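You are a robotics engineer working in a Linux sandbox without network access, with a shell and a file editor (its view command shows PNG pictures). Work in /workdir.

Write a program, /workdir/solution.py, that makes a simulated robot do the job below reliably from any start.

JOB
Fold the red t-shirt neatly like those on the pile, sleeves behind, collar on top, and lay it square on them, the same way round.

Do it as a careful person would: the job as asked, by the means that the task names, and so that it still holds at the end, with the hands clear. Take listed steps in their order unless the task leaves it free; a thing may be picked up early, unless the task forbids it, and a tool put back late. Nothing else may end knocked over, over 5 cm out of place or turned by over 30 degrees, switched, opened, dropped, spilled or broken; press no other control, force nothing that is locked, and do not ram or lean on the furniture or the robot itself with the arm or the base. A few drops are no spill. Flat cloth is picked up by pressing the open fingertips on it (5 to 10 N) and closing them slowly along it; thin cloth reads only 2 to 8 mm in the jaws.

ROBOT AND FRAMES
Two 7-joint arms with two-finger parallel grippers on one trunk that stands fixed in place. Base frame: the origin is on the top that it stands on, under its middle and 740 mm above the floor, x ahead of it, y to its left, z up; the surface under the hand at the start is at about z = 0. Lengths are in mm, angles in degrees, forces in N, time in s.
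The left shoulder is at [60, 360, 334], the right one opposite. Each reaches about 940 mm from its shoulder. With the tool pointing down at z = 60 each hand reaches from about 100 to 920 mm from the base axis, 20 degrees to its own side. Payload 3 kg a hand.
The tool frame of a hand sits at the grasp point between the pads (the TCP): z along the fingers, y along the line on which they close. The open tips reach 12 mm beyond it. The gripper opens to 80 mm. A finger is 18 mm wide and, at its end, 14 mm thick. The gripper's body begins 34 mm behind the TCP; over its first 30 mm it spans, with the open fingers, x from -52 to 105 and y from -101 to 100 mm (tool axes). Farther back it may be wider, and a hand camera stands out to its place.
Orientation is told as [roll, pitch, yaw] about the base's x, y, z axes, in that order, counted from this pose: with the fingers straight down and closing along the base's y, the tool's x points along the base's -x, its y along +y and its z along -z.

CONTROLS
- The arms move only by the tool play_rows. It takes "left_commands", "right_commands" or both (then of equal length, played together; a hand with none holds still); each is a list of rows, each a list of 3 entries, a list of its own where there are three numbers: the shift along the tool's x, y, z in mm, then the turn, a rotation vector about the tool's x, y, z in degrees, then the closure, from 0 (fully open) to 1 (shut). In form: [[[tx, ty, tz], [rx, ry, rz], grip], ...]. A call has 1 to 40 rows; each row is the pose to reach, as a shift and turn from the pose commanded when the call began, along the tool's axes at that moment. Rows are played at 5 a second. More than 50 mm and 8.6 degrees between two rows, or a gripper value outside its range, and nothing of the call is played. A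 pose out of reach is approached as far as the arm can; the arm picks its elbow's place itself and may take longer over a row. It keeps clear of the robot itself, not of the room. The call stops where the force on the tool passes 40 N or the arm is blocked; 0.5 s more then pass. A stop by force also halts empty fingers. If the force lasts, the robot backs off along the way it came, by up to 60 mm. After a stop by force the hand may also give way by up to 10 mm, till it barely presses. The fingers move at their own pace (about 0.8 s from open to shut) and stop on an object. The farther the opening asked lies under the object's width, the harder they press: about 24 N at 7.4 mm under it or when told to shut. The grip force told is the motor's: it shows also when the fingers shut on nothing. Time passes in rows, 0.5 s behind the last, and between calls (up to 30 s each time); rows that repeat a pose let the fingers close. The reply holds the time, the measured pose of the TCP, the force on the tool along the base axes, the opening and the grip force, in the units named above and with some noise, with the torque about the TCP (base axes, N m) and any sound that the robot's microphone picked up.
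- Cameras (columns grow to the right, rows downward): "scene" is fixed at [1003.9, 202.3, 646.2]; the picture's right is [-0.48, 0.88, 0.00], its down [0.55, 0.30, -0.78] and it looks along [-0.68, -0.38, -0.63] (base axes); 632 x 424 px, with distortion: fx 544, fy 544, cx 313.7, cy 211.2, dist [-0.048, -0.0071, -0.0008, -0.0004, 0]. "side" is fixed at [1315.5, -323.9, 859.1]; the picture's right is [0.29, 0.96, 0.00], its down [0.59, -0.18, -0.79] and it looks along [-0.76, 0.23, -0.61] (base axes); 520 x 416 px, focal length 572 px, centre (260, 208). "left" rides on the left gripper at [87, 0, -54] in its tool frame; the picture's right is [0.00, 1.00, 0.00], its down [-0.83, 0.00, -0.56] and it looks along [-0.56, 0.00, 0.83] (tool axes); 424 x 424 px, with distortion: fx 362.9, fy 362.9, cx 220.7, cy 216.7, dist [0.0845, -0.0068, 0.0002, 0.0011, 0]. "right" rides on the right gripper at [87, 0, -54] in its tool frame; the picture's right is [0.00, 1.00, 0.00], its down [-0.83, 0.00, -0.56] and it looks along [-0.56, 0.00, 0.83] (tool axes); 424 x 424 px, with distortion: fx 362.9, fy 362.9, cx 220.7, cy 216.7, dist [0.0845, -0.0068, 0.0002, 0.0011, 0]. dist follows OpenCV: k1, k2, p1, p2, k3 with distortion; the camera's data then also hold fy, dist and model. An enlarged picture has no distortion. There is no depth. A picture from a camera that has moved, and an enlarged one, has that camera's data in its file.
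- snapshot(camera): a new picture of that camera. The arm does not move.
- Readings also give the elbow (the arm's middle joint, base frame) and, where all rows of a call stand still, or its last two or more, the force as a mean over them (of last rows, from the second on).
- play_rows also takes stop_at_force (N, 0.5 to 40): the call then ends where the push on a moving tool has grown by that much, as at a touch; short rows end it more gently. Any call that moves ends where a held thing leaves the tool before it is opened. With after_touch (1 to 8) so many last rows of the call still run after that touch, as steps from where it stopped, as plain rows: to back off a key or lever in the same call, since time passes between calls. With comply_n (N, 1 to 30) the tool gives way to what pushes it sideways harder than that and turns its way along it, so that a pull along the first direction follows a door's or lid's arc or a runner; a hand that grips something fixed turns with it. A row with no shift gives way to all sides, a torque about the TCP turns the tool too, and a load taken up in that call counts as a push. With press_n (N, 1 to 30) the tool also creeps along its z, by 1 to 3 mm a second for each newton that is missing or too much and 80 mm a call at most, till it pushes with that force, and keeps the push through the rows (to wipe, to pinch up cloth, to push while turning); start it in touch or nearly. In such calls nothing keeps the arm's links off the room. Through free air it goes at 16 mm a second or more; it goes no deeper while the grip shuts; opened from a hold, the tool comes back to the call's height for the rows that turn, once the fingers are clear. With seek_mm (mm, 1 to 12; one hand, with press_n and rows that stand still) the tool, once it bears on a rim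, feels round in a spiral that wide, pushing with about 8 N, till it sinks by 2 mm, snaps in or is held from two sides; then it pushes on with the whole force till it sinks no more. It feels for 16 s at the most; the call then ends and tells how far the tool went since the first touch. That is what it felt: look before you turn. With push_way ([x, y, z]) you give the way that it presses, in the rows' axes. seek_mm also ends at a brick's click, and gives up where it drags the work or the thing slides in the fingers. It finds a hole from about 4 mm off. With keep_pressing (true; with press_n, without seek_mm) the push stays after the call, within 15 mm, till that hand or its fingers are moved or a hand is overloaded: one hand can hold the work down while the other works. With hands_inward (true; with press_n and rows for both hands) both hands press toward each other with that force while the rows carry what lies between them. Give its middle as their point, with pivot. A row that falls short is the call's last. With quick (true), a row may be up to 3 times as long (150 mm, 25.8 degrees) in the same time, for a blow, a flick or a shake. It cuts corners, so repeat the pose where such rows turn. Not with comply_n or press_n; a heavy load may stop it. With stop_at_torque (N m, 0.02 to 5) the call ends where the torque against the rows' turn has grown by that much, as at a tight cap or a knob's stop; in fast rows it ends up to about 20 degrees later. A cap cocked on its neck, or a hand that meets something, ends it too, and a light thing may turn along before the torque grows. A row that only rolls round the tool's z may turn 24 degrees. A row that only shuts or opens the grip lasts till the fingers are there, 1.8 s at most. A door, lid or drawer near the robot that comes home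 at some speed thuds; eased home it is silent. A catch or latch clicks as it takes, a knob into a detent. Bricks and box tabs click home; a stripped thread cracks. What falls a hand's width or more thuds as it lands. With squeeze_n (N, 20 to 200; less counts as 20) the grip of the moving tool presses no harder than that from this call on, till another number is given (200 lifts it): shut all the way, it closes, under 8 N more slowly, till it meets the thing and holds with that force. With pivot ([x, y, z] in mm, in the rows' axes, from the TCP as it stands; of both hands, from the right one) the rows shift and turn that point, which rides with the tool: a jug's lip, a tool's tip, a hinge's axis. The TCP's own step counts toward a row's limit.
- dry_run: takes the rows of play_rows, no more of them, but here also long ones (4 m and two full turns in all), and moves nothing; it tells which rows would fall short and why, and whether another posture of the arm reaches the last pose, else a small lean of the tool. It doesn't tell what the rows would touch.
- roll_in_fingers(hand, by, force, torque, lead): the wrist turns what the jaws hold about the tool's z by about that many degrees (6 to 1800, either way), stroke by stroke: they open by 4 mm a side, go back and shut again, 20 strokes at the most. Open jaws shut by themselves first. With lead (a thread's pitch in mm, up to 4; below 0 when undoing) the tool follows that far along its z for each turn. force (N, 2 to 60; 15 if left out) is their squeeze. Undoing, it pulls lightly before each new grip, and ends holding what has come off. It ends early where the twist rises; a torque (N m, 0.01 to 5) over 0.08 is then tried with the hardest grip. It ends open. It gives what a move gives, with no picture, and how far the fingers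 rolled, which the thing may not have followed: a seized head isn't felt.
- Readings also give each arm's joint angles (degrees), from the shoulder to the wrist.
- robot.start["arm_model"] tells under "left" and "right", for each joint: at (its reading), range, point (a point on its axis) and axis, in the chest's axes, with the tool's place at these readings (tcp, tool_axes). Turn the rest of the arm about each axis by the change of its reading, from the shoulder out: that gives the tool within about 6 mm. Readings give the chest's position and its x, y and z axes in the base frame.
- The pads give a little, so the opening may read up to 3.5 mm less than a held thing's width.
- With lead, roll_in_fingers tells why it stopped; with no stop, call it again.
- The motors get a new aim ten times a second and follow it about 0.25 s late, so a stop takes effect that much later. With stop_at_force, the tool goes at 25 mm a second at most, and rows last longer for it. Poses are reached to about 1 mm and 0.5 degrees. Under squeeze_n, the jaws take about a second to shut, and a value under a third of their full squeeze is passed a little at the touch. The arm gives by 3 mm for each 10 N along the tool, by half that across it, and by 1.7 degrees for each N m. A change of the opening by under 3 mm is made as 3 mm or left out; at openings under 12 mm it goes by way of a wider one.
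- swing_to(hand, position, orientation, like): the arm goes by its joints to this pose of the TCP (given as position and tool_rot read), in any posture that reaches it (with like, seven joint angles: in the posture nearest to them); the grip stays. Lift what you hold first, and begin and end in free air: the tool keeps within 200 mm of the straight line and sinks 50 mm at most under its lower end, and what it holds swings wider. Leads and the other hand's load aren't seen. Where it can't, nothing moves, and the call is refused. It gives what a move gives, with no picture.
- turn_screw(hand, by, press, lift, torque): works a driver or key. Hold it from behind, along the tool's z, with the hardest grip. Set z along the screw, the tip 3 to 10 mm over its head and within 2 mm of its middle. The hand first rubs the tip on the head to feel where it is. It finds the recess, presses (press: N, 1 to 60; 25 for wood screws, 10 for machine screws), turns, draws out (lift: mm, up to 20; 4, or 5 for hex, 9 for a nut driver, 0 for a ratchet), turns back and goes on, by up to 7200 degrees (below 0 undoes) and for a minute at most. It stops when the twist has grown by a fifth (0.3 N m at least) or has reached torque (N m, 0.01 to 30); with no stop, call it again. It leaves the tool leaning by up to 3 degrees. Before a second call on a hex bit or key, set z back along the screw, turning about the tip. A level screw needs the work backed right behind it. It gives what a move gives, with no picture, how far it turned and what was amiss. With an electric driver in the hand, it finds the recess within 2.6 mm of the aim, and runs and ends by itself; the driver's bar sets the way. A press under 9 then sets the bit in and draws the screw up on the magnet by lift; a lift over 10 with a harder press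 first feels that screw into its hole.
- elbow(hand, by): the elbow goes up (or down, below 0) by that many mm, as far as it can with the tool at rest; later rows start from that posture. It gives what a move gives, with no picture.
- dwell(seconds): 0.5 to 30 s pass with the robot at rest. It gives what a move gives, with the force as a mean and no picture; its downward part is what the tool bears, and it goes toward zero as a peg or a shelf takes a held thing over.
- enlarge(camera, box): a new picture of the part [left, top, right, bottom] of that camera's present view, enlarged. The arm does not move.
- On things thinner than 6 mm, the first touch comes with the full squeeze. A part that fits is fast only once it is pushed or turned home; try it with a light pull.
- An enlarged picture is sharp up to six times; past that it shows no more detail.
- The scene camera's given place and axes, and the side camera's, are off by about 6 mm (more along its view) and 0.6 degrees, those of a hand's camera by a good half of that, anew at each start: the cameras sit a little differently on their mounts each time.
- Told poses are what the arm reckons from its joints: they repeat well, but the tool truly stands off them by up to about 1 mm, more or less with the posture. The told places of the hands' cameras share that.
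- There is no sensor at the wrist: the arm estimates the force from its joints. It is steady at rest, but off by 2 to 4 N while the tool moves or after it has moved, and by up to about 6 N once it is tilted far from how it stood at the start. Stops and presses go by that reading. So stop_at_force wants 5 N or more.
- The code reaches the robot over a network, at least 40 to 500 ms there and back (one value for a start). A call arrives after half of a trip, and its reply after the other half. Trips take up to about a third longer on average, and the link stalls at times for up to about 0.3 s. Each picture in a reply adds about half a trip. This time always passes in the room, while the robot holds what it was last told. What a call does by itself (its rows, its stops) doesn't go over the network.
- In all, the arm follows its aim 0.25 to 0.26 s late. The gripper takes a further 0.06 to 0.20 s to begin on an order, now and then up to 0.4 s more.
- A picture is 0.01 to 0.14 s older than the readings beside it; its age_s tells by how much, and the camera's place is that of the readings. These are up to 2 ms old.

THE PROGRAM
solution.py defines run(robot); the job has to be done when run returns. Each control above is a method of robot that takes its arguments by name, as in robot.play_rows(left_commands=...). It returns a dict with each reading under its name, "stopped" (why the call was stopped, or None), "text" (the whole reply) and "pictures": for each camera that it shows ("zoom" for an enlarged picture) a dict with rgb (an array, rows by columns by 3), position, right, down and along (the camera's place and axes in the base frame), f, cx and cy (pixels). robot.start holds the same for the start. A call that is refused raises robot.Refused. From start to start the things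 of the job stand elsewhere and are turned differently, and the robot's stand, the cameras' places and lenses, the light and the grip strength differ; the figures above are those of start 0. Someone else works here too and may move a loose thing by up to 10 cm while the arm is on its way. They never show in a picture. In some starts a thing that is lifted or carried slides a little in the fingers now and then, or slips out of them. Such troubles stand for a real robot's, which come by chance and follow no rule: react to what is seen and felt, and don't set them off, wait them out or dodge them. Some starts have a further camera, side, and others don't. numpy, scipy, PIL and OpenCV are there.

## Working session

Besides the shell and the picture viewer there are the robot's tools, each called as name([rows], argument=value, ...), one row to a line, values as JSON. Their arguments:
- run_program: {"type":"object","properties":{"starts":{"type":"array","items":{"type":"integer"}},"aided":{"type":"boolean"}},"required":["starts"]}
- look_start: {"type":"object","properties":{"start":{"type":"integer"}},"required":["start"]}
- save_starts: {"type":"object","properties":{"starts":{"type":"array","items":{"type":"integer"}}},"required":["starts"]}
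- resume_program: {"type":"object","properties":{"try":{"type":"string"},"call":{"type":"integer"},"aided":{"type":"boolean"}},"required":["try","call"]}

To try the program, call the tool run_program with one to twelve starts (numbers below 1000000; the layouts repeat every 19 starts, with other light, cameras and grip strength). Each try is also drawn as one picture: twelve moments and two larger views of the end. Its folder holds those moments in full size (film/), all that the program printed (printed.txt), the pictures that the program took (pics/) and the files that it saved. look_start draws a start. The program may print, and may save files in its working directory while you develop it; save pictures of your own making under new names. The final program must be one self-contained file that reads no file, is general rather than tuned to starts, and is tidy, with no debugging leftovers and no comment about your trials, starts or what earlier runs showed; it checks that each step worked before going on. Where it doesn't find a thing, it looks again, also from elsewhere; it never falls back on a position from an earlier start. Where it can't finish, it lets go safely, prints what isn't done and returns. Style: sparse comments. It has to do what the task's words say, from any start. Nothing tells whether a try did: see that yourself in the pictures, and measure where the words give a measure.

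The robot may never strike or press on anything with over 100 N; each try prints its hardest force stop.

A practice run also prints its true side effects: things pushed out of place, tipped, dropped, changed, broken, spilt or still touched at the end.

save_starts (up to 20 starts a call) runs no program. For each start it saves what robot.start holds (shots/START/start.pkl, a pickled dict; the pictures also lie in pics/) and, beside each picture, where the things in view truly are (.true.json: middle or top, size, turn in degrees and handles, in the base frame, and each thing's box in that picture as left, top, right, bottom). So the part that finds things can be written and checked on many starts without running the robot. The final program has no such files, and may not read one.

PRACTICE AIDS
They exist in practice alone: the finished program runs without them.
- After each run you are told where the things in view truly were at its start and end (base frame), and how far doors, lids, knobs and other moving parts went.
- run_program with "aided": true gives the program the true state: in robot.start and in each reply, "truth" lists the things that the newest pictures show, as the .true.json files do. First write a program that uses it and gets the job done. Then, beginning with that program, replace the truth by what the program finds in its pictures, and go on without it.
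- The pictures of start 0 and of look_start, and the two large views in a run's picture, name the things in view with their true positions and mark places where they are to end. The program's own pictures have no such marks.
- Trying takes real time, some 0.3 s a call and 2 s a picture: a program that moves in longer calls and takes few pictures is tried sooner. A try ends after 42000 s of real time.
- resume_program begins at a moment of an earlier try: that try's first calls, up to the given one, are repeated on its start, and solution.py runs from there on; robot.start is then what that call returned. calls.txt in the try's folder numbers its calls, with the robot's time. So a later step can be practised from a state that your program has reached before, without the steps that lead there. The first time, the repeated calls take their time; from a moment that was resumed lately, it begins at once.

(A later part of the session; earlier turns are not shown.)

```bash
cd /workdir; cat src/p5_skills.py src/p6_spread.py
```

```text
class Eyes:
    """Finds things with the hand cameras and keeps a map of the free table."""

    def __init__(self, robot, arms):
        self.robot, self.arms = robot, arms
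        self.free, self.known = np.zeros((2,) + GRID.shape[:2], bool)
        self.clearance, self.pile, self.places = None, None, {}
        self.errors = {h: np.zeros(2) for h in HANDS}

    def snap(self, hand, level=4.0):
        picture = dict(self.robot.snapshot(camera=hand)["pictures"][hand])
        picture["cx"], picture["cy"] = self.errors[hand] + [picture["cx"], picture["cy"]]
        return View(picture, level)

    def calibrate(self):
        views = []
        for yaw in (-130, 10):
            goals = {h: changed(PARK[h], yaw=yaw * SIDE[h], pitch=34) for h in HANDS}
            for h, pose in goals.items():
                pose[:3] = [430, 260 * SIDE[h], 620] - axes(pose) @ CAMERA
            if not self.arms.travel(goals):
                return
            views.append({h: self.snap(h) for h in HANDS})
        self.errors = {h: aiming_error(views[0][h], views[1][h]) for h in HANDS}

    def look(self, target, height=650.0, level=4.0):
        """Looks down on the target with whichever hand does that best."""
        yaw, pitch, away = (v.ravel() for v in np.meshgrid(np.arange(-180, 180, 15.0), [34, 26, 18, 10], [1, 0.92]))
        options = []
        for hand in HANDS:
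            poses = changed(np.tile(PARK[hand], (len(yaw), 1)), yaw=yaw, pitch=pitch)
            frames = axes(poses)
            poses[:, :3] = [*target, 0] - frames @ [-0.49, 0, 0.87] * (height * away)[:, None] - frames @ CAMERA
            effort = abs(yaw - self.arms.pose[hand][YAW]) / 10 + abs(yaw - easy_yaw(hand, poses)) / 20
            score = np.minimum(room({hand: poses}), 40) - 0.6 * abs(pitch - 34) - 150 * (1 - away) - effort
            options.append((score.max(), hand, poses[score.argmax()]))
        for _, hand, pose in sorted(options, key=lambda option: -option[0]):
            if self.arms.travel({hand: pose}):
                view = self.snap(hand, level)
                if level < 20:
                    self.map_table(view)
                return view
        raise Failed("the arms cannot get to a place to look from")

    def map_table(self, view):
        sure, covered = morph(view.seen, cv2.MORPH_ERODE, 20), morph(view.shirt, cv2.MORPH_DILATE, 30)
        bare = view.wood & ~morph(view.pile, cv2.MORPH_DILATE, 24)
        self.free = np.where(sure & ~covered, bare, self.free | sure & ~self.known)
        self.known |= sure
        self.clearance = depth_in(largest(morph(~morph(~self.free, cv2.MORPH_OPEN, 10), cv2.MORPH_OPEN, 60)))

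    def clear(self, points):
        """How far (mm) all the points keep from the border of the free table."""
        return sample(self.clearance, points, -99).min(-1)

    def survey(self):
        """Looks over the table for its free part, the shirt and the pile."""
        sizes = {"shirt": LEAST_AREA, "pile": LEAST_AREA}
        self.places = {}
        for count, spot in enumerate(([420, 200], [250, -100], [480, -420], [650, 0], [600, 450], [250, -600], [250, 600])):
            view = self.look(spot)
            for name in sizes:
                mask = getattr(view, name)
                if area(mask) > sizes[name]:
                    sizes[name], self.places[name] = area(mask), middle_of(mask)
            if count >= 2 and len(self.places) == 2:
                return
        raise Failed("the " + " and the ".join(name for name in sizes if name not in self.places) + " cannot be found")

    def find(self, name, height=650.0, level=4.0):
        """A view that shows all of the shirt or the pile."""
        for attempt in range(5):
            view = self.look(self.places[name] + 40 * (attempt > 1) * way(120 * attempt), height if attempt < 2 else 680, level)
            mask = getattr(view, name)
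            if area(mask) < LEAST_AREA:
                self.survey()
                continue
            self.places[name] = middle_of(mask)
            if view.shows_all(mask) or attempt == 4:
                return view
        raise Failed(f"the {name} cannot be found")

    def measure_pile(self):
        self.pile = Packet(self.find("pile", 480, PILE_TOP - 8).pile)
        return self.pile


class Hands(Arms):
    """Handles cloth."""

    def press(self, hands, force):
        """Lowers the hands from just above the cloth till they push with that force."""
        idle = {h: np.clip(self.reading[h + "_ft_force"][Z], 0, 3) for h in hands}
        for rows in (5, 3, 3, 5, 5):
            before = {h: self.pose[h][Z] for h in hands}
            self.play({h: [self.pose[h]] * rows for h in hands}, press_n=float(force + max(idle[h] for h in hands)))
            pushes = {h: (self.reading[h + "_ft_force"][Z] - idle[h]) / force for h in hands}
            hands = [h for h in hands if pushes[h] < (0.62 if before[h] - self.pose[h][Z] > 0.6 else 0.4)
                     and f"({h} hand)" not in self.reading["text"]]
            if not hands:
                break

    def pinch(self, poses, inwards, gap):
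        """Closes on the cloth so that the inner finger stays where it is."""
        if not self.play({h: [changed(p, z=p[Z] + up, gap=gap) for up in (62, 42, 28, 19, 13, 9)] for h, p in poses.items()}):
            return False
        self.press(list(poses), 7)
        rows = {h: [changed(self.pose[h] + np.r_[share * inwards[h] * gap / 2, up, np.zeros(4)], gap=(1 - share) * gap)
                    for share, up in ((0.25, 0), (0.5, 0), (0.75, 0.3), (1, 0.8), (1.2, 2.5), (1.3, 6))] for h in poses}
        if not self.play(rows):
            self.play({h: np.array(r[1:]) + [0, 0, 1, 0, 0, 0, 0] for h, r in rows.items()})
        return True

    def grasp(self, poses, inwards, gap):
        """Pinches with the hands; one that comes up empty tries again with a deeper bite."""
        for deeper in (0, 8, 16):
            if not self.pinch({h: p + np.r_[inwards[h] * deeper / 2, np.zeros(5)] for h, p in poses.items()}, inwards, gap + deeper):
                break
            poses = {h: p for h, p in poses.items() if not self.holds(h)}
            if not poses:
                return True
            self.let_go({h: -inwards[h] * gap / 2 for h in poses}, gap)
        return False

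    def let_go(self, onward, gap):
        """Opens so that the finger behind stays where it is, brushes onward and lifts the hands off."""
        rows = {}
        for h, step in onward.items():
            first = unit(step) * gap / 2
            stages = [(share * first, 0, share) for share in (0.4, 0.7, 1)] + [(first + share * (step - first), 1, 1) for share in (0.4, 0.8)]
            rows[h] = [changed(self.pose[h] + np.r_[shift, up, np.zeros(4)], gap=share * gap)
                       for shift, up, share in stages + [(step, up, 1) for up in (8, 25, 50, 70, 76)]]
        self.play(rows)

    def tauten(self, paths):
        """Draws the hands apart to the paths' span, or narrows the paths if the cloth is taut before."""
        outward = {h: np.r_[unit((p[1] - paths[OTHER[h]][1])[:2]), np.zeros(5)] for h, p in paths.items()}

        def missing():
            return sum((p[1] - self.pose[h]) @ outward[h] for h, p in paths.items()) / 2

        if missing() > 6:
            self.follow({h: [changed(self.pose[h], z=70)] for h in paths})
            if not self.play({h: [self.pose[h] + missing() * outward[h]] for h in paths}, stop_at_force=5):
                return {h: p - (missing() + 2) * outward[h] for h, p in paths.items()}
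        return paths

    def approach(self, poses, gap):
        goals = {h: changed(p, z=p[Z] + HOVER - TOUCH, gap=gap) for h, p in poses.items()}
        arrived = self.travel(goals)
        if self.flipped():
            arrived = self.travel(goals)
        self.lift_elbows()
        return arrived

    def carry(self, tracks, gap, speed, shake_at=0):
        """Pinches the cloth at the tracks' starts, takes it along them and lets go."""
        paths = assign_hands(tracks)[1]
        inwards = {h: way(t[0, 3]) for h, t in zip(paths, tracks)}
        starts = {h: p[0] for h, p in paths.items()}
        if not self.approach(starts, gap):
            return False
        if not self.grasp(starts, inwards, gap):
            self.let_go({h: np.zeros(2) for h in paths}, gap)
            return False
        if len(paths) == 2:
            paths = self.tauten(paths)
        done = not shake_at or self.follow({h: p[1:shake_at + 1] for h, p in paths.items()})
        if done and shake_at:
            self.play({h: [changed(self.pose[h], z=self.pose[h][Z] - dip) for dip in (80, 0, 80, 0)] for h in paths}, quick=True)
        done = self.follow({h: p[shake_at + 1:-1] for h, p in paths.items()}, speed) and done
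        if any(self.holds(h) and self.pose[h][Z] > p[-1, Z] + 60 for h, p in paths.items()):
            self.follow({h: [changed(p[-2], z=p[-2, Z] + 15)] for h, p in paths.items()}, 150)
        done = done and all(self.holds(h) for h in paths)
        self.released = [self.pose[h][:2] for h in paths]
        self.let_go({h: p[-1, :2] - p[-2, :2] for h, p in paths.items()}, gap)
        return done

    def slide(self, path, force):
        """Presses the open fingertips on folded cloth, side by side if possible, and slides it along."""
        choices = [assign_hands([path + [0, 0, 0, turn]]) for turn in (90, 0)]
        (hand, poses), = choices[int(choices[0][0] < min(5, choices[1][0]))][1].items()
        poses = changed(poses, gap=80)
        if not (self.approach({hand: poses[0]}, 80) and self.follow({hand: [changed(poses[0], z=poses[0, Z] + 21)]}, 90)):
            return False
        self.press([hand], force)
        done = self.play(self.timed({hand: changed(poses[1:], z=self.pose[hand][Z])}, 110), press_n=force)
        self.follow({hand: [changed(self.pose[hand], z=self.pose[hand][Z] + HOVER - TOUCH)]})
        return done

    def stroke(self, path):
        """Passes the fingertips over the cloth without pressing on it."""
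        (hand, poses), = assign_hands([path])[1].items()
        if self.approach({hand: poses[0]}, 24):
            self.follow({hand: changed(poses, gap=24)}, 110)

    def smooth(self, spots):
        """Presses the fingertips on the cloth at each spot and spreads them."""
        (hand, poses), = assign_hands([spots])[1].items()
        arrived = self.approach({hand: poses[0]}, 44)
        for pose in changed(poses, gap=44):
            if arrived and self.follow({hand: [changed(pose, z=pose[Z] + up) for up in (60, 21)]}, 120):
                self.press([hand], 5)
                stages = ((53, 0), (62, 0), (71, 0.5), (80, 1), (80, 2), (80, 8), (80, 30), (80, 60))
                self.play({hand: [changed(self.pose[hand], z=self.pose[hand][Z] + up, gap=gap) for gap, up in stages]})


class Spreader:
    """Opens the crumpled shirt by lifting it and laying it out, again and again."""

    def __init__(self, eyes, hands):
        self.eyes, self.hands = eyes, hands
        self.history, self.misses = [], 0

    def choose(self, footprint, makers, afterwards, angles=np.arange(-180, 180, 7.5)):
        """The best of the makers' tracks that lays the footprint on the free table, and its middle there; or None."""
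        def rate(make, frames, clear, later, fine):
            tracks = make(frames)
            reach = best_room(tracks, fine)
            rooms = np.minimum([reach, later, clear], 25)
            if not fine:
                rooms[:2] = np.maximum(rooms[:2], 15 + 0.25 * rooms[:2])
            turn = abs(tracks[0][:, -1, 3] - tracks[0][:, 0, 3])
            return rooms.min(0) + 0.3 * rooms.mean(0) - turn / 30 - 1000 * (fine & (rooms.min(0) < -7) | (turn > 140))

        frames, clear = placements(self.eyes.clearance, footprint, angles)
        later = afterwards(frames, False)
        options = []
        for make in makers:
            few = np.argsort(-rate(make, frames, clear, later, False))[:80]
            scores = rate(make, frames[few], clear[few], afterwards(frames[few], True), True)
            frame = frames[few[scores.argmax()]]
            options.append((scores.max(), make(frame), frame.place(footprint.mean(0))))
        score, *plan = max(options, key=lambda option: option[0])
        return plan if score > -500 else None

    def on_table(self, points):
        return self.eyes.clear(np.atleast_2d(points)) > 30

    def grip(self, mask, points, depth=14):
        """The nearest points that deep in the cloth where the fingers come down on the free table."""
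        return well_inside(mask & (self.eyes.clearance > 35 - depth), points, depth)

    def hang(self, point, closing, drop, level=0.0):
        for run, turns in itertools.product((drop, drop - 70, drop - 140), ((0,), (45, -45, 90))):
            footprint = np.array([[0, 40], [100, -160], [90, 90 - run], [0, -run], [-90, 90 - run], [-100, -160]], float)
            makers = [functools.partial(hang_tracks, point=point, closing=closing + wrap(turn + 50 * self.misses, 180),
                                        drop=drop, run=run, level=level) for turn in turns]
            plan = self.choose(footprint, makers, functools.partial(pinch_room, edges=np.array([[[0, 0], [0, -run]]])))
            if plan:
                return plan

    def hang_by_tip(self, mask, tip):
        inside = inward(mask, tip)
        point = self.grip(mask, tip + (20 + 5 * self.misses + 8 * (not self.history)) * inside, 11)
        return self.on_table(point) and self.hang(point, heading(inside), 510 if self.history else 450)

    def take_off_pile(self, mask):
        pile = self.eyes.pile
        point = well_inside(mask, pile.place([0, 0.7 * pile.size[1]]), 25)
        return sample(depth_in(pile.mask), point) > 25 and self.hang(point, pile.angle + 180, 450, PILE_TOP + 10)

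    def spread(self, points, drop, foot, stretch=0.0):
        """Hangs the cloth from two points and lays it out anywhere."""
        half = (length(points[1] - points[0]) + stretch) / 2 + 10
        for run in drop + 40 * (foot > 150) - np.array([0, 60, 120]):
            footprint = np.array([[half, 40], [foot, -run], [-foot, -run], [-half, 40]])
            makers = [functools.partial(spread_tracks, points=points, drop=drop, run=run, flip=flip, stretch=stretch) for flip in (0, 1)]
            edges = 0.9 * footprint[[[0, 1], [2, 3]] if foot < 150 else [[1, 2]], :]
            plan = self.on_table(points) and self.choose(footprint, makers, functools.partial(pinch_room, edges=edges))
            if plan:
                return plan

    def spread_tips(self, mask, pair, drop, foot):
        points = self.grip(mask, [tip + (22 + 5 * self.misses) * inward(mask, tip) for tip in pair], 11)
        return self.spread(facing_out(points, mask), drop, foot)

    def hem_grip(self, mask, corners):
        """Where to pinch the hem, and how far to stretch it."""
        edge, half = edge_frame(corners, mask), length(corners[0] - corners[1]) / 2 - 17
        points = edge.place([[x, edge.ends(mask, x)[0] + 16 + 4 * self.misses] for x in (half, -half)])
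        return self.grip(mask, points), np.clip(2 * (HEM[0] - 20 - half), 0, 100)

    def lay_flat(self, points, stretch, flip, short):
        """Holds the shirt by its hem and lays it face down where it can be folded."""
        run = 452 - short
        footprint = [0, 30] - np.clip(PATTERN, [-195, 0], [195, run + 30]) + (PATTERN[:, 1:] == 0) * [0, 12]
        make = functools.partial(spread_tracks, points=points, drop=402, run=run, flip=flip, stretch=stretch)
        return self.on_table(points) and self.choose(
            footprint, [make], lambda frame, fine: folding_room(Frame(frame.place([0, 30]), frame.angle + 180), fine), np.arange(116, 200, 4))

    def swap_hands(self, points, stretch, flip):
        """Sets the hem down, face down, where either hand can take either corner."""
        half = (length(points[1] - points[0]) + stretch) / 2
        footprint = np.array([[half + 17, 40], [180, -200], [-180, -200], [-half - 17, 40]])
        make = functools.partial(spread_tracks, points=points, drop=360, run=150, flip=flip, stretch=stretch, slack=250)
        return self.on_table(points) and self.choose(
            footprint, [make], lambda frame, _: swapping_room(frame, np.array([[half, 0], [-half, 0]])), np.r_[-110:-69:5, 70:111:5])

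    def spread_shoulders(self, mask, points):
        inside = (20 + 4 * self.misses) * edge_frame(points, mask).up
        return self.spread(self.grip(mask, facing_out(points, mask) + inside), 395, 160)

    def corner_pairs(self, mask, corners, fullness):
        """Pairs of corners that may bound an edge of the shirt, other than the edge held last."""
        first, second = self.hands.released
        away = abs((corners - first) @ way(heading(second - first) + 90))
        border, pairs = outline(mask)[0], []
        for i, j in itertools.combinations(range(len(corners)), 2):
            span, depth = length(corners[i] - corners[j]), max(away[i], away[j])
            if 230 < span < 540 and depth > 0.75 * away.max():
                beside = (border - corners[i]) @ way(heading(corners[j] - corners[i]) + 90)
                slack = min(beside.max(), -beside.min()) + max(0, 300 - span)
                pairs.append((400 * (fullness[i] + fullness[j]) + 0.4 * slack - 0.3 * depth, i, j))
        return [corners[[i, j]] for _, i, j in sorted(pairs)[:3]]

    def moves(self, view, fits):
        """Names and plans of the moves that may open the shirt further, the most promising first."""
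        mask, history = view.shirt, self.history
        corners, fullness = tips(mask)
        held = [corners[length(corners - point).argmin()] for point in self.hands.released if history]
        swapped = history[-1:] == ["swap"] and len(held) == 2 and 240 < length(held[0] - held[1]) < 350
        hem, shoulders = held if swapped else hem_corners(mask, fits), shoulder_points(mask, fits)
        if hem is not None and history[-2:] != ["hem"] * 2 and (len(history) < 4 or set(history[-4:]) - {"hem", "swap"}):
            grip = *self.hem_grip(mask, hem), view.face_up() and not swapped
            yield "hem", self.lay_flat(*grip, 0) or self.lay_flat(*grip, 25)
            yield "swap", not swapped and self.swap_hands(*grip)
            yield "hem", self.lay_flat(*grip, 50)
        if shoulders is not None and history[-2:] != ["shoulders"] * 2 and (history or fits[0].score > 0.4):
            yield "shoulders", self.spread_shoulders(mask, shoulders)
        if len(held) == 2 and history[-2:] != ["corners"] * 2:
            for pair in self.corner_pairs(mask, corners, fullness):
                yield "corners", self.spread_tips(mask, pair, 400, 160)
        if len(held) == 1 and history != ["hang"]:
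            far = corners[length(corners - held[0]).argmax()]
            if length(far - held[0]) > 400:
                yield "ends", self.spread_tips(mask, [held[0], far], 340, 110)
        yield "hang", self.take_off_pile(mask)
        start = held[-1] if held else middle_of(view.motif if area(view.motif) > 300 else mask)
        for i in np.argsort(150 * fullness - length(corners - start)):
            yield "hang", self.hang_by_tip(mask, corners[i])

    def ready(self, view, fit):
        body = fit.place(rim_of(np.clip(PATTERN, [-170, 0], [170, COLLAR[1]])))
        return lies_flat(view.shirt, fit) and not view.face_up() and self.eyes.clear(body) > 2 and folding_room(fit[None], True) > -15

    def spread_out(self, limit=24):
        """Works till the shirt lies flat and face down where it can be folded."""
        for _ in range(limit):
            view = self.eyes.find("shirt")
            fits = fit_pattern(view.shirt)
            for fit in fits:
                if fit.score > 0.8 * fits[0].score and abs(wrap(fit.angle - fits[0].angle)) < 1.3 and self.ready(view, fit):
                    return view, fit
            feasible = (move for move in self.moves(view, fits) if move[1])
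            tried = list(itertools.islice(feasible, 1 + self.misses // 2))
            if not tried:
                raise Failed("the shirt lies out of reach")
            name, (tracks, middle) = tried[-1]
            gap = min((30 if self.history else 46) + 8 * self.misses, 60)
            shake_at = {"hang": 2, "swap": 0, "hem": 4 * (self.history[-1:] == ["hem"])}.get(name, 4)
            if self.hands.carry(tracks, gap, 220, shake_at):
                self.history.append(name)
                self.eyes.places["shirt"], self.misses = middle, 0
            else:
                self.misses = (self.misses + 1) % 6
        raise Failed("the shirt could not be spread out")
```

```bash
cd /workdir; cat src/dbg.py; cat w/close.py w/t54.py w/lays.py w/lib.py w/show.sh w/seq.py w/brief.py
```

```text
import os, pickle, json, time, sys, traceback
T0 = time.time()
LOG = open('log.txt', 'a')
SEQ = [0]
def tru(r, name='red t'):
    t = [t for t in r.get('truth', []) if name in t['name']]
    return t[0] if t else None
def log(*a):
    print(*a, file=LOG, flush=True)
def ri(v):
    return None if v is None else np.round(np.array(v, float)).astype(int).tolist()
class Spy:
    def __init__(self, robot):
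        self.r, self.start, self.Refused, self.n, self.last, self.clock = robot, robot.start, robot.Refused, 0, robot.start, 0
        if 'left_elbow' not in self.start: self.start = robot.dwell(seconds=0.5)
    def __getattr__(self, name):
        def call(**kw):
            try:
                r = getattr(self.r, name)(**kw)
            except self.Refused as e:
                log(' !! refused', name, str(e)[:200]); raise
            self.n += 1
            self.last = r
            if name == 'snapshot': self.eye = kw['camera']
            if 'left_position' in r and name not in ('snapshot', 'enlarge'):
                self.clock = r['clock']
                f = sys._getframe(1)
                while f.f_code.co_name in ('play', 'follow', 'lift_elbows'): f = f.f_back
                extra = [l for l in r['text'].split('\n') if not l.startswith(('left_', 'right_', 'clock', 'chest', 'left joints', 'right joints', 'stops so'))]
                hs = [h for h in HANDS if h + '_commands' in kw or kw.get('hand') == h]
                log(f" #{self.n} {f.f_code.co_name} {'n%d' % len(kw[hs[0] + '_commands']) if name == 'play_rows' else name + str(ri(r[hs[0] + '_elbow']))} R{time.time() - T0:.0f} t{r['clock']}", *[f"{h[0]}{ri(r[h + '_position'][:2])} z{r[h + '_position'][2]} w{r[h + '_grip_width']} F{r[h + '_ft_force'][2]:.0f}" for h in hs], ('!!' if name != 'elbow' else '') + str(extra) if extra else '')
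                with open('full.jsonl', 'a') as o: o.write(json.dumps({'n': self.n, **{k: v for k, v in r.items() if k.startswith(('left_', 'right_', 'clock'))}}) + '\n')
            return r
        return call
LAST = {}
def draw(tag, tracks=()):
    view = LAST['view']
    im = cv2.resize(np.ascontiguousarray(view.rgb[:, :, ::-1]), None, fx=2, fy=2)
    px = lambda p: np.round((np.asarray(p)[..., :2] - ORIGIN)[..., ::-1] / CELL * 2).astype(np.int32)
    t = LAST['truth']
    if t:
        for n, q in zip(['H1', 'H2', 'S2', 'S1', 'N'], t['own_corners'] + [t['neck']]):
            cv2.circle(im, tuple(map(int, px(q))), 3, (0, 255, 255), -1)
            cv2.putText(im, n, tuple(map(int, px(q))), 0, 0.7, (0, 255, 255), 2)
    for q in tracks:
        cv2.polylines(im, [px(q)], False, (255, 255, 255), 1); cv2.circle(im, tuple(map(int, px(q[0]))), 9, (255, 255, 255), 3)
    x, y = px(middle_of(view.shirt if area(view.shirt) > 8000 and 'pile' not in tag else view.seen))
    im = cv2.copyMakeBorder(im, 320, 320, 320, 320, 0)[y:y + 640, x:x + 640]
    if LAST.get('file'): os.remove(LAST['file'])
    LAST['file'] = f'v{SEQ[0]:02d}_{tag}.jpg'
    cv2.imwrite(LAST['file'], im)
BUDGET = [1e9]
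SP = []
class Spreader(Spreader):
    def __init__(self, *a):
        super().__init__(*a); SP[:] = [self]
    def lay_flat(self, points, stretch, flip, short):
        t = time.time(); p = super().lay_flat(points, stretch, flip, short)
        log('   lay', 'flip' * int(flip), round(stretch), short, bool(p), f'{time.time() - t:.0f}s')
        return p
class Untidy(Untidy):
    def __init__(self, why):
        super().__init__(why); log(' !! UNTIDY', why)
class Eyes(Eyes):
    def look(self, target, height=650.0, level=4.0):
        view = super().look(target, height, level)
        SEQ[0] += 1
        r = self.robot.last
        LAST.update(view=view, truth=tru(r), file=None)
        pickle.dump({'pic': view.picture, 'truth': tru(r), 'all': r.get('truth'), 'level': level, 'free': np.packbits(self.free), 'released': self.arms.released, 'history': list(SP[0].history if SP else []), 'call': self.robot.n, 'errors': self.errors, 'places': dict(self.places)}, open(f'o{SEQ[0]:02d}.pkl', 'wb'))
        f = sys._getframe(1)
        tag = f.f_locals.get('name', 'x') if f.f_code.co_name == 'find' else f.f_code.co_name
        draw(tag)
        b = tru(r, 'blue t')
        log('== look', SEQ[0], tag, f'call{self.robot.n} t{self.robot.clock:.0f}', *([tru(r)['lies_open'], tru(r)['top_z']] if tru(r) else []), *(['blue', ri(b['centre']), b['yaw']] if b and level > 20 else []))
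        return view
class Hands(Hands):
    def carry(self, tracks, *a, **k):
        f = sys._getframe(1)
        tag = f.f_locals.get('name', f.f_code.co_name)
        if f.f_code.co_name == 'spread_out' and self.robot.clock > BUDGET[0]: raise Failed('budget')
        margin, paths = assign_hands(tracks)
        log('>> carry', tag, round(float(margin)), {h[0]: ri(p[[0, -2], :5]) for h, p in paths.items()})
        draw(tag, tracks)
        ok = super().carry(tracks, *a, **k)
        if not ok: log(' !! carry failed')
        return ok
    def slide(self, path, force):
        log('>> slide', ri(path[[0, -1]]))
        ok = super().slide(path, force)
        if not ok: log(' !! slide failed')
        return ok
class Job(Job):
    def __init__(self, robot):
        self.robot = Spy(robot)
        START[0] = robot.start
        super().__init__(self.robot)
    def measure(self, *a, **k):
        view, p = super().measure(*a, **k)
        log('   measured', ri(p.middle), ri(p.angle), ri(p.size), round(p.fullness, 3), 'bulge', round(p.bulge()), p.shows_collar(), area(view.chest()), [ri(p.sides(view.shirt, y * p.size[1])) for y in (0.08, 0.35, 0.6, 0.85)])
        if sys._getframe(1).f_code.co_name in ('halve', 'square_up'): self.oblique(p.middle, 'packet')
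        return view, p
    def side_tracks(self, mask, fit, side, gap):
        log('   side', side, ri(fit.origin), ri(fit.angle), [ri(fit.sides(mask, y)) for y in (35, 130, 250, 337, 385)])
        return super().side_tracks(mask, fit, side, gap)
    def check_strip(self, p):
        log('   strip', ri(p.middle), ri(p.angle), ri(p.size), round(p.fullness, 3), [ri(p.sides(p.mask, y)) for y in (25, 130, 250, 327, 375)])
        super().check_strip(p)
    def work(self):
        try:
            super().work(); log('DONE')
        except BaseException:
            log(' !! ' + traceback.format_exc()[-900:]); raise
    def oblique(self, point, tag):
        for cam in ('side', 'scene'):
            p = START[0]['pictures'].get(cam)
            if p is None: continue
            u, v = project(p, [*point, 30]); h = 190 * p['f'] / length(np.r_[point, 30] - p['position'])
            H, W = p['rgb'].shape[:2]; h = min(h, 200)
            if not (0 < u < W and 0 < v < H): continue
            u, v = np.clip(u, h, W - h), np.clip(v, h, H - h)
            z = self.robot.enlarge(camera=cam, box=ri([u - h, v - h, u + h, v + h]))['pictures']['zoom']
            cv2.imwrite(f's{SEQ[0]:02d}_{tag}_{cam}.jpg', z['rgb'][:, :, ::-1])
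START = [None]
# close.py RUN half size cols s:k s:k ...
exec(open('/workdir/w/lib.py').read())
run,half,size,cols=sys.argv[1],*map(int,sys.argv[2:5]); T=[]
for a in sys.argv[5:]:
    if '/' in a: run,a=a.split('/')
    s,k=a.split(':')
    d=glob.glob(f'/workdir/runs/{run}_*start{s}')[0] if s else glob.glob(f'/workdir/runs/{run}_*')[0]
    if k[0]=='s':
        f=sorted(glob.glob(f'{d}/{k}*.jpg')); im=cv2.resize(cv2.imread(f[0]),(size,size),interpolation=cv2.INTER_AREA) if f else np.zeros((size,size,3),np.uint8)
    else:
        o=pickle.load(open(f'{d}/o{int(k):02d}.pkl','rb')); v=View(o['pic'],o['level']); c=middle_of(v.shirt)
        im=ortho([o['pic']],(np.dstack(np.mgrid[0:size,0:size])/size-.5)*2*half+c,o['level'])
        im=np.clip(im*(185/np.median(v.rgb[v.shirt][:,0])),0,255).astype(np.uint8)
    cv2.putText(im,f'{run} {a}',(5,16),0,.5,(0,0,0),2); T.append(im)
tile(T,cols)
exec(open('/workdir/w/lib.py').read())
import ast
R=[]
for run in sys.argv[1:]:
  for d in sorted(glob.glob(f'/workdir/runs/{run}_*')):
    s=d.split('start')[-1]; cur=None
    for l in open(d+'/log.txt'):
        if l.startswith('== look'): k=int(l.split()[2])
        if l.startswith(('   side','   strip')) and cur: R.append((*cur,k)); cur=None
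        m=re.match(r'   side (-?1) (\[.*?\]) (-?\d+) (.*)',l)
        if m:
            side=int(m[1]); f=Frame(ast.literal_eval(m[2]),float(m[3])); reach=abs(ast.literal_eval(m[4])[3][side>0])
        if l.startswith('>> carry'):
            name=l.split()[2]; P=ast.literal_eval(l[l.index('{'):])
        if re.match(r' #\d+ carry n',l) and name=='fold_sides':
            h=max(P,key=lambda h:f.local(P[h][0][:2])[1]); w=float(re.search(h+r'\[.*?\] z\S+ w(\S+)',l)[1])
            cur=(reach>215,w,reach,run,s,side,f,k)
T=[]
for op,w,reach,run,s,side,f,k0,k in sorted(R,key=lambda r:r[:3]):
    if op: continue
    ims=[]
    for kk in (k0,k):
        o=look(run,s,kk); y,x=np.mgrid[450:210:-1.6,-30:230:1.6]
        im=ortho([o['pic']],f.place(np.dstack([side*x,y])),8); ims.append(im)
    im=np.vstack(ims); im=np.clip(im*(190/np.median(im[20:130,5:40,2])),0,255).astype(np.uint8)
    cv2.putText(im,f'{s}:{k0} r{reach} w{w}',(2,12),0,.42,(0,0,0),1); T.append(im)
print(len(T)); tile(T,12)
exec(open('/workdir/w/lib.py').read())
import ast
R=[]
for run in sys.argv[1:]:
  for d in sorted(glob.glob(f'/workdir/runs/{run}_*')):
    s=d.split('start')[-1]; cur=None
    for l in open(d+'/log.txt'):
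        if l.startswith('== look'): k=int(l.split()[2])
        if 'carry failed' in l: cur=None
        if l.startswith('>> carry'):
            if cur:
                j,v,o=job_at(run,s,k); f=fit_pattern(v.shirt)[0]; m=v.shirt
                ends=f.local([cur[1][h][1][:2] for h in 'lr'])
                border = f.local(outline(m)[0]); beyond = np.array([-cv2.pointPolygonTest(PATTERN.astype(np.float32), p, True) for p in border.tolist()]); body = abs(EDGE[:, 0]) < 135
                why=[n for n,ok in (('side',f.shows([158,125],95)>.8),('shoulder',f.shows([95,415],50)>.6),('hemcov',f.cover[body].min()>-34),('topcov',f.cover[body&(EDGE[:,1]>200)].min()>-20),('beyond',beyond[abs(border[:,1]-300)>100].max()<16),('width',min(np.ptp(f.sides(m,u)) for u in(50,120,190))>298),('cuff',abs(f.sides(m,340)).min()>178),('UP',not v.face_up())) if not ok]
                R.append((cur[0],f'{run}/{s}:{k}',round(f.score,2),*ends.mean(0).round().astype(int).tolist(),'turn',round(wrap(heading(ends[1]-ends[0]),180)),'span',round(length(ends[1]-ends[0])),'room',round(folding_room(f[None],True)[0]),*why,'->',l.split()[2][:4]))
            cur=(l.split()[2],ast.literal_eval(l[l.index('{'):])) if l.split()[2] in('hem','shoulders') else None
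for r in sorted(R): print(r[0][:3],*r[1:])
import glob,json,sys,re,pickle
exec(''.join(open(f).read() for f in sorted(glob.glob('/workdir/src/p[0-9]*.py'))))
def loadpic(f):
    p=json.load(open(f[:-4]+'.json'))
    p={k:(np.array(v) if isinstance(v,list) else v) for k,v in p.items()}
    p['rgb']=cv2.imread(f)[:,:,::-1].copy()
    return p
def px(p,k=1): return np.round((np.asarray(p)[...,:2]-ORIGIN)[...,::-1]/CELL*k).astype(np.int32)
def tile(tiles,cols,name='/workdir/w/a.jpg'):
    tiles=list(tiles)
    while len(tiles)%cols: tiles.append(tiles[0]*0)
    cv2.imwrite(name,np.vstack([np.hstack(tiles[i:i+cols]) for i in range(0,len(tiles),cols)]),[1,92])
def crop(im,c,half,size):
    x,y=px(c); h=int(half/CELL)
    im=cv2.copyMakeBorder(im,h,h,h,h,0)
    return cv2.resize(im[y:y+2*h,x:x+2*h],(size,size),interpolation=cv2.INTER_AREA if size<2*h else cv2.INTER_CUBIC)
def look(run,s,k): return pickle.load(open(f'/workdir/runs/{run}_start{s}/o{k:02d}.pkl','rb'))
def ortho(pics,g,z=4.0):
    g=np.dstack([g,np.full(g.shape[:2],z)]); im=None
    for p in pics:
        uv=np.nan_to_num(project(p,g),nan=-9).astype(np.float32)-.5
        r=cv2.remap(np.ascontiguousarray(p['rgb']),uv[...,0],uv[...,1],cv2.INTER_CUBIC)
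        ok=(uv>1).all(-1)&(uv[...,0]<p['rgb'].shape[1]-2)&(uv[...,1]<p['rgb'].shape[0]-2)
        if im is None: im=r
        else: im[ok]=r[ok]
    return im[:,:,::-1].copy()
def job_at(run,s,k):
    o=look(run,s,k)
    class Rb: start=pickle.load(open(f'/workdir/shots/{int(s)%19}/start.pkl','rb'))
    j=Job(Rb); v=View(o['pic'],o['level'])
    j.eyes.free=np.unpackbits(o['free'])[:GRID.shape[0]*GRID.shape[1]].reshape(GRID.shape[:2])>0; j.eyes.known[:]=True
    j.eyes.places=o.get('places',{}); j.eyes.map_table(v); j.hands.released=o['released']
    j.sp=Spreader(j.eyes,j.hands); j.sp.history=o['history']; j.size=np.array([188.,227])
    b=[t for t in (o['all'] or []) if 'blue t' in t['name']]
    F=Frame(b[0]['centre'][:2],b[0]['yaw']+90) if b else Frame(j.eyes.places['pile'],90+45*(int(s)%19 in(2,10,18)))
    j.eyes.pile=Packet((abs(F.local(GRID))<[90,108]).all(-1),F.angle)
    return j,v,o
#!/bin/bash
run=$1; shift
for a in "$@"; do echo "## $a"; awk -v k="== look ${a#*:} " 'index($0,k){f=1;print;next} f&&/== look/{exit} f' /workdir/runs/${run}_start${a%:*}/log.txt | sed 's/ out of reach, approached as far as the arm can/ OOR/g; s/ (1 is at the shoulder)//g' | cut -c1-${W:-300}; done
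import cv2,glob,sys,numpy as np
T=[]; run=sys.argv[1]
for a in sys.argv[2:]:
    if '/' in a: run,a=a.split('/')
    s,*r=a.split(':'); lo,hi=map(int,r[0].split('-')) if r else (7,99)
    for f in sorted(glob.glob(f'/workdir/runs/{run}_start{s}/v*.jpg')):
        t=f.split('/')[-1][1:-4]
        if any(x in t for x in ('survey','pile','shirt')) or not lo<=int(t.split('_')[0])<=hi: continue
        im=cv2.resize(cv2.imread(f),(220,220),interpolation=cv2.INTER_AREA); cv2.putText(im,f'{s}:{t}',(3,14),0,.5,(255,255,255),1); T.append(im)
while len(T)%8: T.append(T[0]*0)
cv2.imwrite('/workdir/w/a.jpg',np.vstack([np.hstack(T[i:i+8]) for i in range(0,len(T),8)]))
import sys,glob,re
for d in sorted(glob.glob(f'/workdir/runs/{sys.argv[1]}_*'),key=lambda d:int(d.split('start')[-1])):
    out=[]; k=0
    for l in open(d+'/log.txt'):
        if l.startswith('== look'): k=l.split()[2]
        elif l.startswith('>> carry'): out.append(f"{k}{l.split()[2][:4]}")
        elif l.startswith('>> slide'): out.append(f'{k}slide')
        elif 'carry failed' in l or 'slide failed' in l: out[-1]+='X'
        elif 'left the tool' in l: out[-1]+='(slip)'
        elif 'leant' in l: out[-1]+='(LEANT)'
        elif 'passed its limit' in l: out[-1]+='(%sN)'%re.search(r'at (\d+) N',l).group(1)
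        elif '!![' in l and 'out of reach' in l: out[-1]+='(r)'
        elif 'UNTIDY' in l: out.append('['+l.split('UNTIDY')[1].strip()[-22:]+']')
        elif l.startswith('DONE'): out.append('DONE')
    print(d.split('start')[-1]+':',*out)
```

```bash
cd /workdir; python w/brief.py 028; for s in 62 98 121 118 122 99; do echo "# $s"; grep -E "== look|measured|strip|side |UNTIDY" runs/028_start$s/log.txt | tail -16 | cut -c1-190; done
```

```text
62: 5hang 6hang 7ends 8shou 9hem 11fold 12fold 14halv
98: 5hang 6hang 7ends 9hem 11fold 12fold 14halv
99: 5hang 6hang 7ends(46N) 9swap 10hem 12swap 13hem 15fold 16fold 18halv [lded shirt is not neat]
101: 5hang 6hang 7ends(53N) 8shou 9corn 10hem 12hem(63N) 14shou
115: 5hang 6hang 7ends 8corn 9hem 11hem(47N) 13corn(r)(r)(r)(r) 14shou
118: 5hang 6hang 7ends 8hem 10hem 12shou 13hem 15fold 16fold 18halv
121: 5hang 6hang 7ends 8corn 9hem(66N) 11fold(48N) 12fold 14halv
122: 5hang 6hang 7ends 8shou(r)(r)(r)(r)X 9swap 10hem 12hem(56N) 14fold 15fold 17halv(r)
123: 5hang 6hang 7ends(r)(r)(r)X 8ends 10shou 12hem 14swap(59N)(48N)
124: 5hang 6hang 7shou 8swap 9hem 11hem 13corn
127: 5hang 6hang 7shou 8corn 9swap 10hem 12hem 14shou
129: 5hang 6hang 7ends 9shou 10swap(49N) 11hem(r) 13hem 15corn
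# 62
== look 6 shirt call26 t60 0.31 50.0
== look 7 shirt call36 t89 0.43 37.0
== look 8 shirt call46 t128 0.64 33.0
== look 9 shirt call59 t177 0.91 28.0
== look 10 shirt call70 t215 0.92 28.0
== look 11 shirt call72 t218 0.92 28.0
   side 1 [221, -6] 14 [[-160, 159], [-162, 161], [-190, 163], [-195, 198], [-156, 164]]
== look 12 shirt call80 t242 0.71 45.0
   side -1 [213, -5] 13 [[-157, 85], [-160, 89], [-194, 86], [-200, 84], [-162, 82]]
== look 13 shirt call90 t272 0.52 36.0
== look 14 shirt call95 t288 0.49 41.0
   measured [423, 47] 13 [186, 439] 0.886 bulge 5 True 0.0 [[-92, 90], [-91, 91], [-82, 84], [-74, 83]]
   strip [423, 47] 13 [186, 439] 0.886 [[-93, 90], [-92, 92], [-86, 85], [-76, 78], [-74, 83]]
== look 15 shirt call103 t315 0.28 39.0
   measured [284, 16] -168 [188, 227] 0.91 bulge 2 True 3664.0 [[-88, 89], [-91, 93], [-93, 93], [-84, 86]]
    self.stack(self.halve(self.tuck_cuffs(strip)))
# 98
== look 6 shirt call26 t61 0.42 49.0
== look 7 shirt call37 t92 0.46 51.0
== look 8 shirt call48 t128 0.75 29.0
== look 9 shirt call50 t130 0.75 29.0
== look 10 shirt call58 t160 0.9 27.0
== look 11 shirt call60 t162 0.9 27.0
   side 1 [198, 52] 338 [[-153, 158], [-157, 154], [-196, 155], [-236, 185], [-154, 169]]
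== look 12 shirt call69 t188 0.72 42.0
   side -1 [194, 42] 340 [[-158, 70], [-160, 80], [-164, 83], [-242, 84], [-161, 86]]
== look 13 shirt call79 t217 0.49 43.0
== look 14 shirt call86 t237 0.47 41.0
   measured [410, -46] -20 [174, 409] 0.924 bulge 3 True 0.0 [[-79, 85], [-85, 86], [-84, 78], [-80, 83]]
   strip [410, -46] -20 [174, 409] 0.924 [[-77, 84], [-86, 86], [-84, 78], [-80, 80], [-79, 82]]
== look 15 shirt call96 t262 0.26 45.0
   measured [274, 1] 165 [182, 219] 0.885 bulge 6 True 3548.0 [[-90, 89], [-85, 90], [-83, 90], [-78, 84]]
    self.stack(self.halve(self.tuck_cuffs(strip)))
# 121
== look 8 shirt call48 t130 0.52 29.0
== look 9 shirt call59 t164 0.83 32.0
 #62 press n5 R1639 t180.0 l[525, -225] z16.3 w29.6 F2 r[268, -189] z16.8 w29.2 F3 !!['stopped in row 5 (right hand): the force on the tool passed its limit at 66 N (the readings are from af
== look 10 shirt call70 t201 0.92 33.0
== look 11 shirt call73 t205 0.92 33.0
   side 1 [226, 34] 323 [[-153, 160], [-160, 157], [-192, 151], [-237, 217], [-164, 167]]
 #77 press n3 R1940 t217.0 l[167, -115] z15.4 w44.1 F3 r[373, -328] z15.5 w42.9 F3 !!['stopped in row 2 (right hand): the force on the tool passed its limit at 48 N (the readings are from af
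== look 12 shirt call83 t230 0.73 33.0
   side -1 [226, 32] 322 [[-151, 89], [-161, 91], [-201, 87], [-237, 86], [-165, 84]]
== look 13 shirt call92 t258 0.53 33.0
== look 14 shirt call99 t278 0.49 41.0
   measured [407, -94] -37 [191, 429] 0.854 bulge 5 True 0.0 [[-89, 95], [-94, 92], [-82, 85], [-68, 79]]
   strip [407, -94] -37 [191, 429] 0.854 [[-87, 94], [-95, 94], [-85, 86], [-71, 74], [-68, 82]]
== look 15 shirt call110 t309 0.27 46.0
   measured [297, -15] 147 [191, 228] 0.882 bulge 2 True 3484.0 [[-93, 95], [-94, 94], [-91, 92], [-79, 76]]
    self.stack(self.halve(self.tuck_cuffs(strip)))
# 118
== look 10 shirt call60 t149 0.84 27.0
== look 11 shirt call71 t180 0.84 28.0
== look 12 shirt call74 t184 0.84 28.0
== look 13 shirt call85 t216 0.76 52.0
== look 14 shirt call94 t245 0.88 29.0
== look 15 shirt call97 t249 0.88 29.0
   side 1 [246, 4] -5 [[-160, 161], [-156, 157], [-149, 156], [-187, 191], [-165, 166]]
== look 16 shirt call106 t274 0.71 36.0
   side -1 [250, -3] -6 [[-158, 76], [-160, 86], [-164, 84], [-206, 80], [-162, 75]]
== look 17 shirt call116 t300 0.52 49.0
== look 18 shirt call121 t315 0.48 53.0
   measured [467, -23] -6 [185, 430] 0.868 bulge 6 True 0.0 [[-90, 83], [-89, 90], [-80, 83], [-71, 73]]
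   strip [467, -23] -6 [185, 430] 0.868 [[-89, 82], [-90, 92], [-83, 84], [-73, 74], [-72, 72]]
== look 19 shirt call138 t352 0.24 60.0
   measured [328, -9] 173 [188, 216] 0.864 bulge 3 True 2728.0 [[-88, 93], [-93, 93], [-88, 90], [-65, 85]]
    self.stack(self.halve(self.tuck_cuffs(strip)))
# 122
== look 10 shirt call77 t224 0.53 48.0
== look 11 shirt call88 t265 0.9 30.0
== look 12 shirt call90 t267 0.9 30.0
 #93 press n5 R2337 t279.7 l[295, 128] z16.3 w29.9 F3 r[193, -133] z17.1 w27.9 F2 !!['stopped in row 5 (left hand): the force on the tool passed its limit at 56 N (the readings are from afte
== look 13 shirt call105 t310 0.91 39.0
== look 14 shirt call107 t312 0.91 39.0
   side 1 [252, 3] 346 [[-157, 156], [-158, 156], [-155, 159], [-180, 212], [-156, 165]]
== look 15 shirt call115 t332 0.7 33.0
   side -1 [250, 4] 345 [[-157, 87], [-160, 85], [-158, 83], [-184, 82], [-162, 83]]
== look 16 shirt call126 t363 0.52 41.0
== look 17 shirt call131 t378 0.49 36.0
   measured [461, -54] -17 [178, 436] 0.906 bulge 3 True 0.0 [[-85, 87], [-87, 88], [-81, 84], [-79, 77]]
   strip [461, -54] -17 [178, 436] 0.906 [[-84, 88], [-88, 88], [-82, 86], [-78, 77], [-79, 77]]
== look 18 shirt call142 t405 0.26 40.0
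   measured [329, -13] 163 [185, 227] 0.879 bulge 5 True 3988.0 [[-92, 92], [-90, 87], [-90, 85], [-70, 82]]
    self.stack(self.halve(self.tuck_cuffs(strip)))
# 99
== look 12 shirt call72 t188 0.94 27.0
== look 13 shirt call81 t229 0.53 50.0
== look 14 shirt call89 t258 0.87 25.0
== look 15 shirt call92 t262 0.87 25.0
   side 1 [217, 18] 351 [[-150, 156], [-154, 156], [-146, 157], [-177, 204], [-164, 142]]
== look 16 shirt call100 t282 0.67 37.0
   side -1 [215, 6] 351 [[-154, 75], [-159, 82], [-156, 84], [-193, 69], [-167, 69]]
== look 17 shirt call109 t307 0.49 40.0
== look 18 shirt call117 t325 0.47 44.0
   measured [438, -29] -8 [181, 427] 0.869 bulge 8 True 0.0 [[-88, 79], [-87, 89], [-73, 87], [-65, 75]]
   strip [438, -29] -8 [181, 427] 0.869 [[-87, 80], [-88, 88], [-74, 87], [-68, 78], [-65, 73]]
== look 19 shirt call126 t347 0.24 64.0
   measured [297, -1] 167 [187, 214] 0.847 bulge 5 True 3036.0 [[-93, 93], [-89, 91], [-85, 89], [-80, 81]]
 !! UNTIDY the folded shirt is not neat
== look 20 shirt call131 t351 0.24 64.0
    strip = self.fold_sides(*Spreader(self.eyes, self.hands).spread_out())
```

```bash
cd /workdir; python w/close.py 028 240 300 6 62:11 62:12 62:13 62:14 62:15 62:s15 98:11 98:12 98:13 98:14 98:15 98:s15 121:11 121:12 121:13 121:14 121:15 121:s15 118:15 118:16 118:17 118:18 118:19 118:s19 122:14 122:15 122:16 122:17 122:18 122:s18 99:15 99:16 99:17 99:18 99:19 99:s19
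```

```text
(no output)
```

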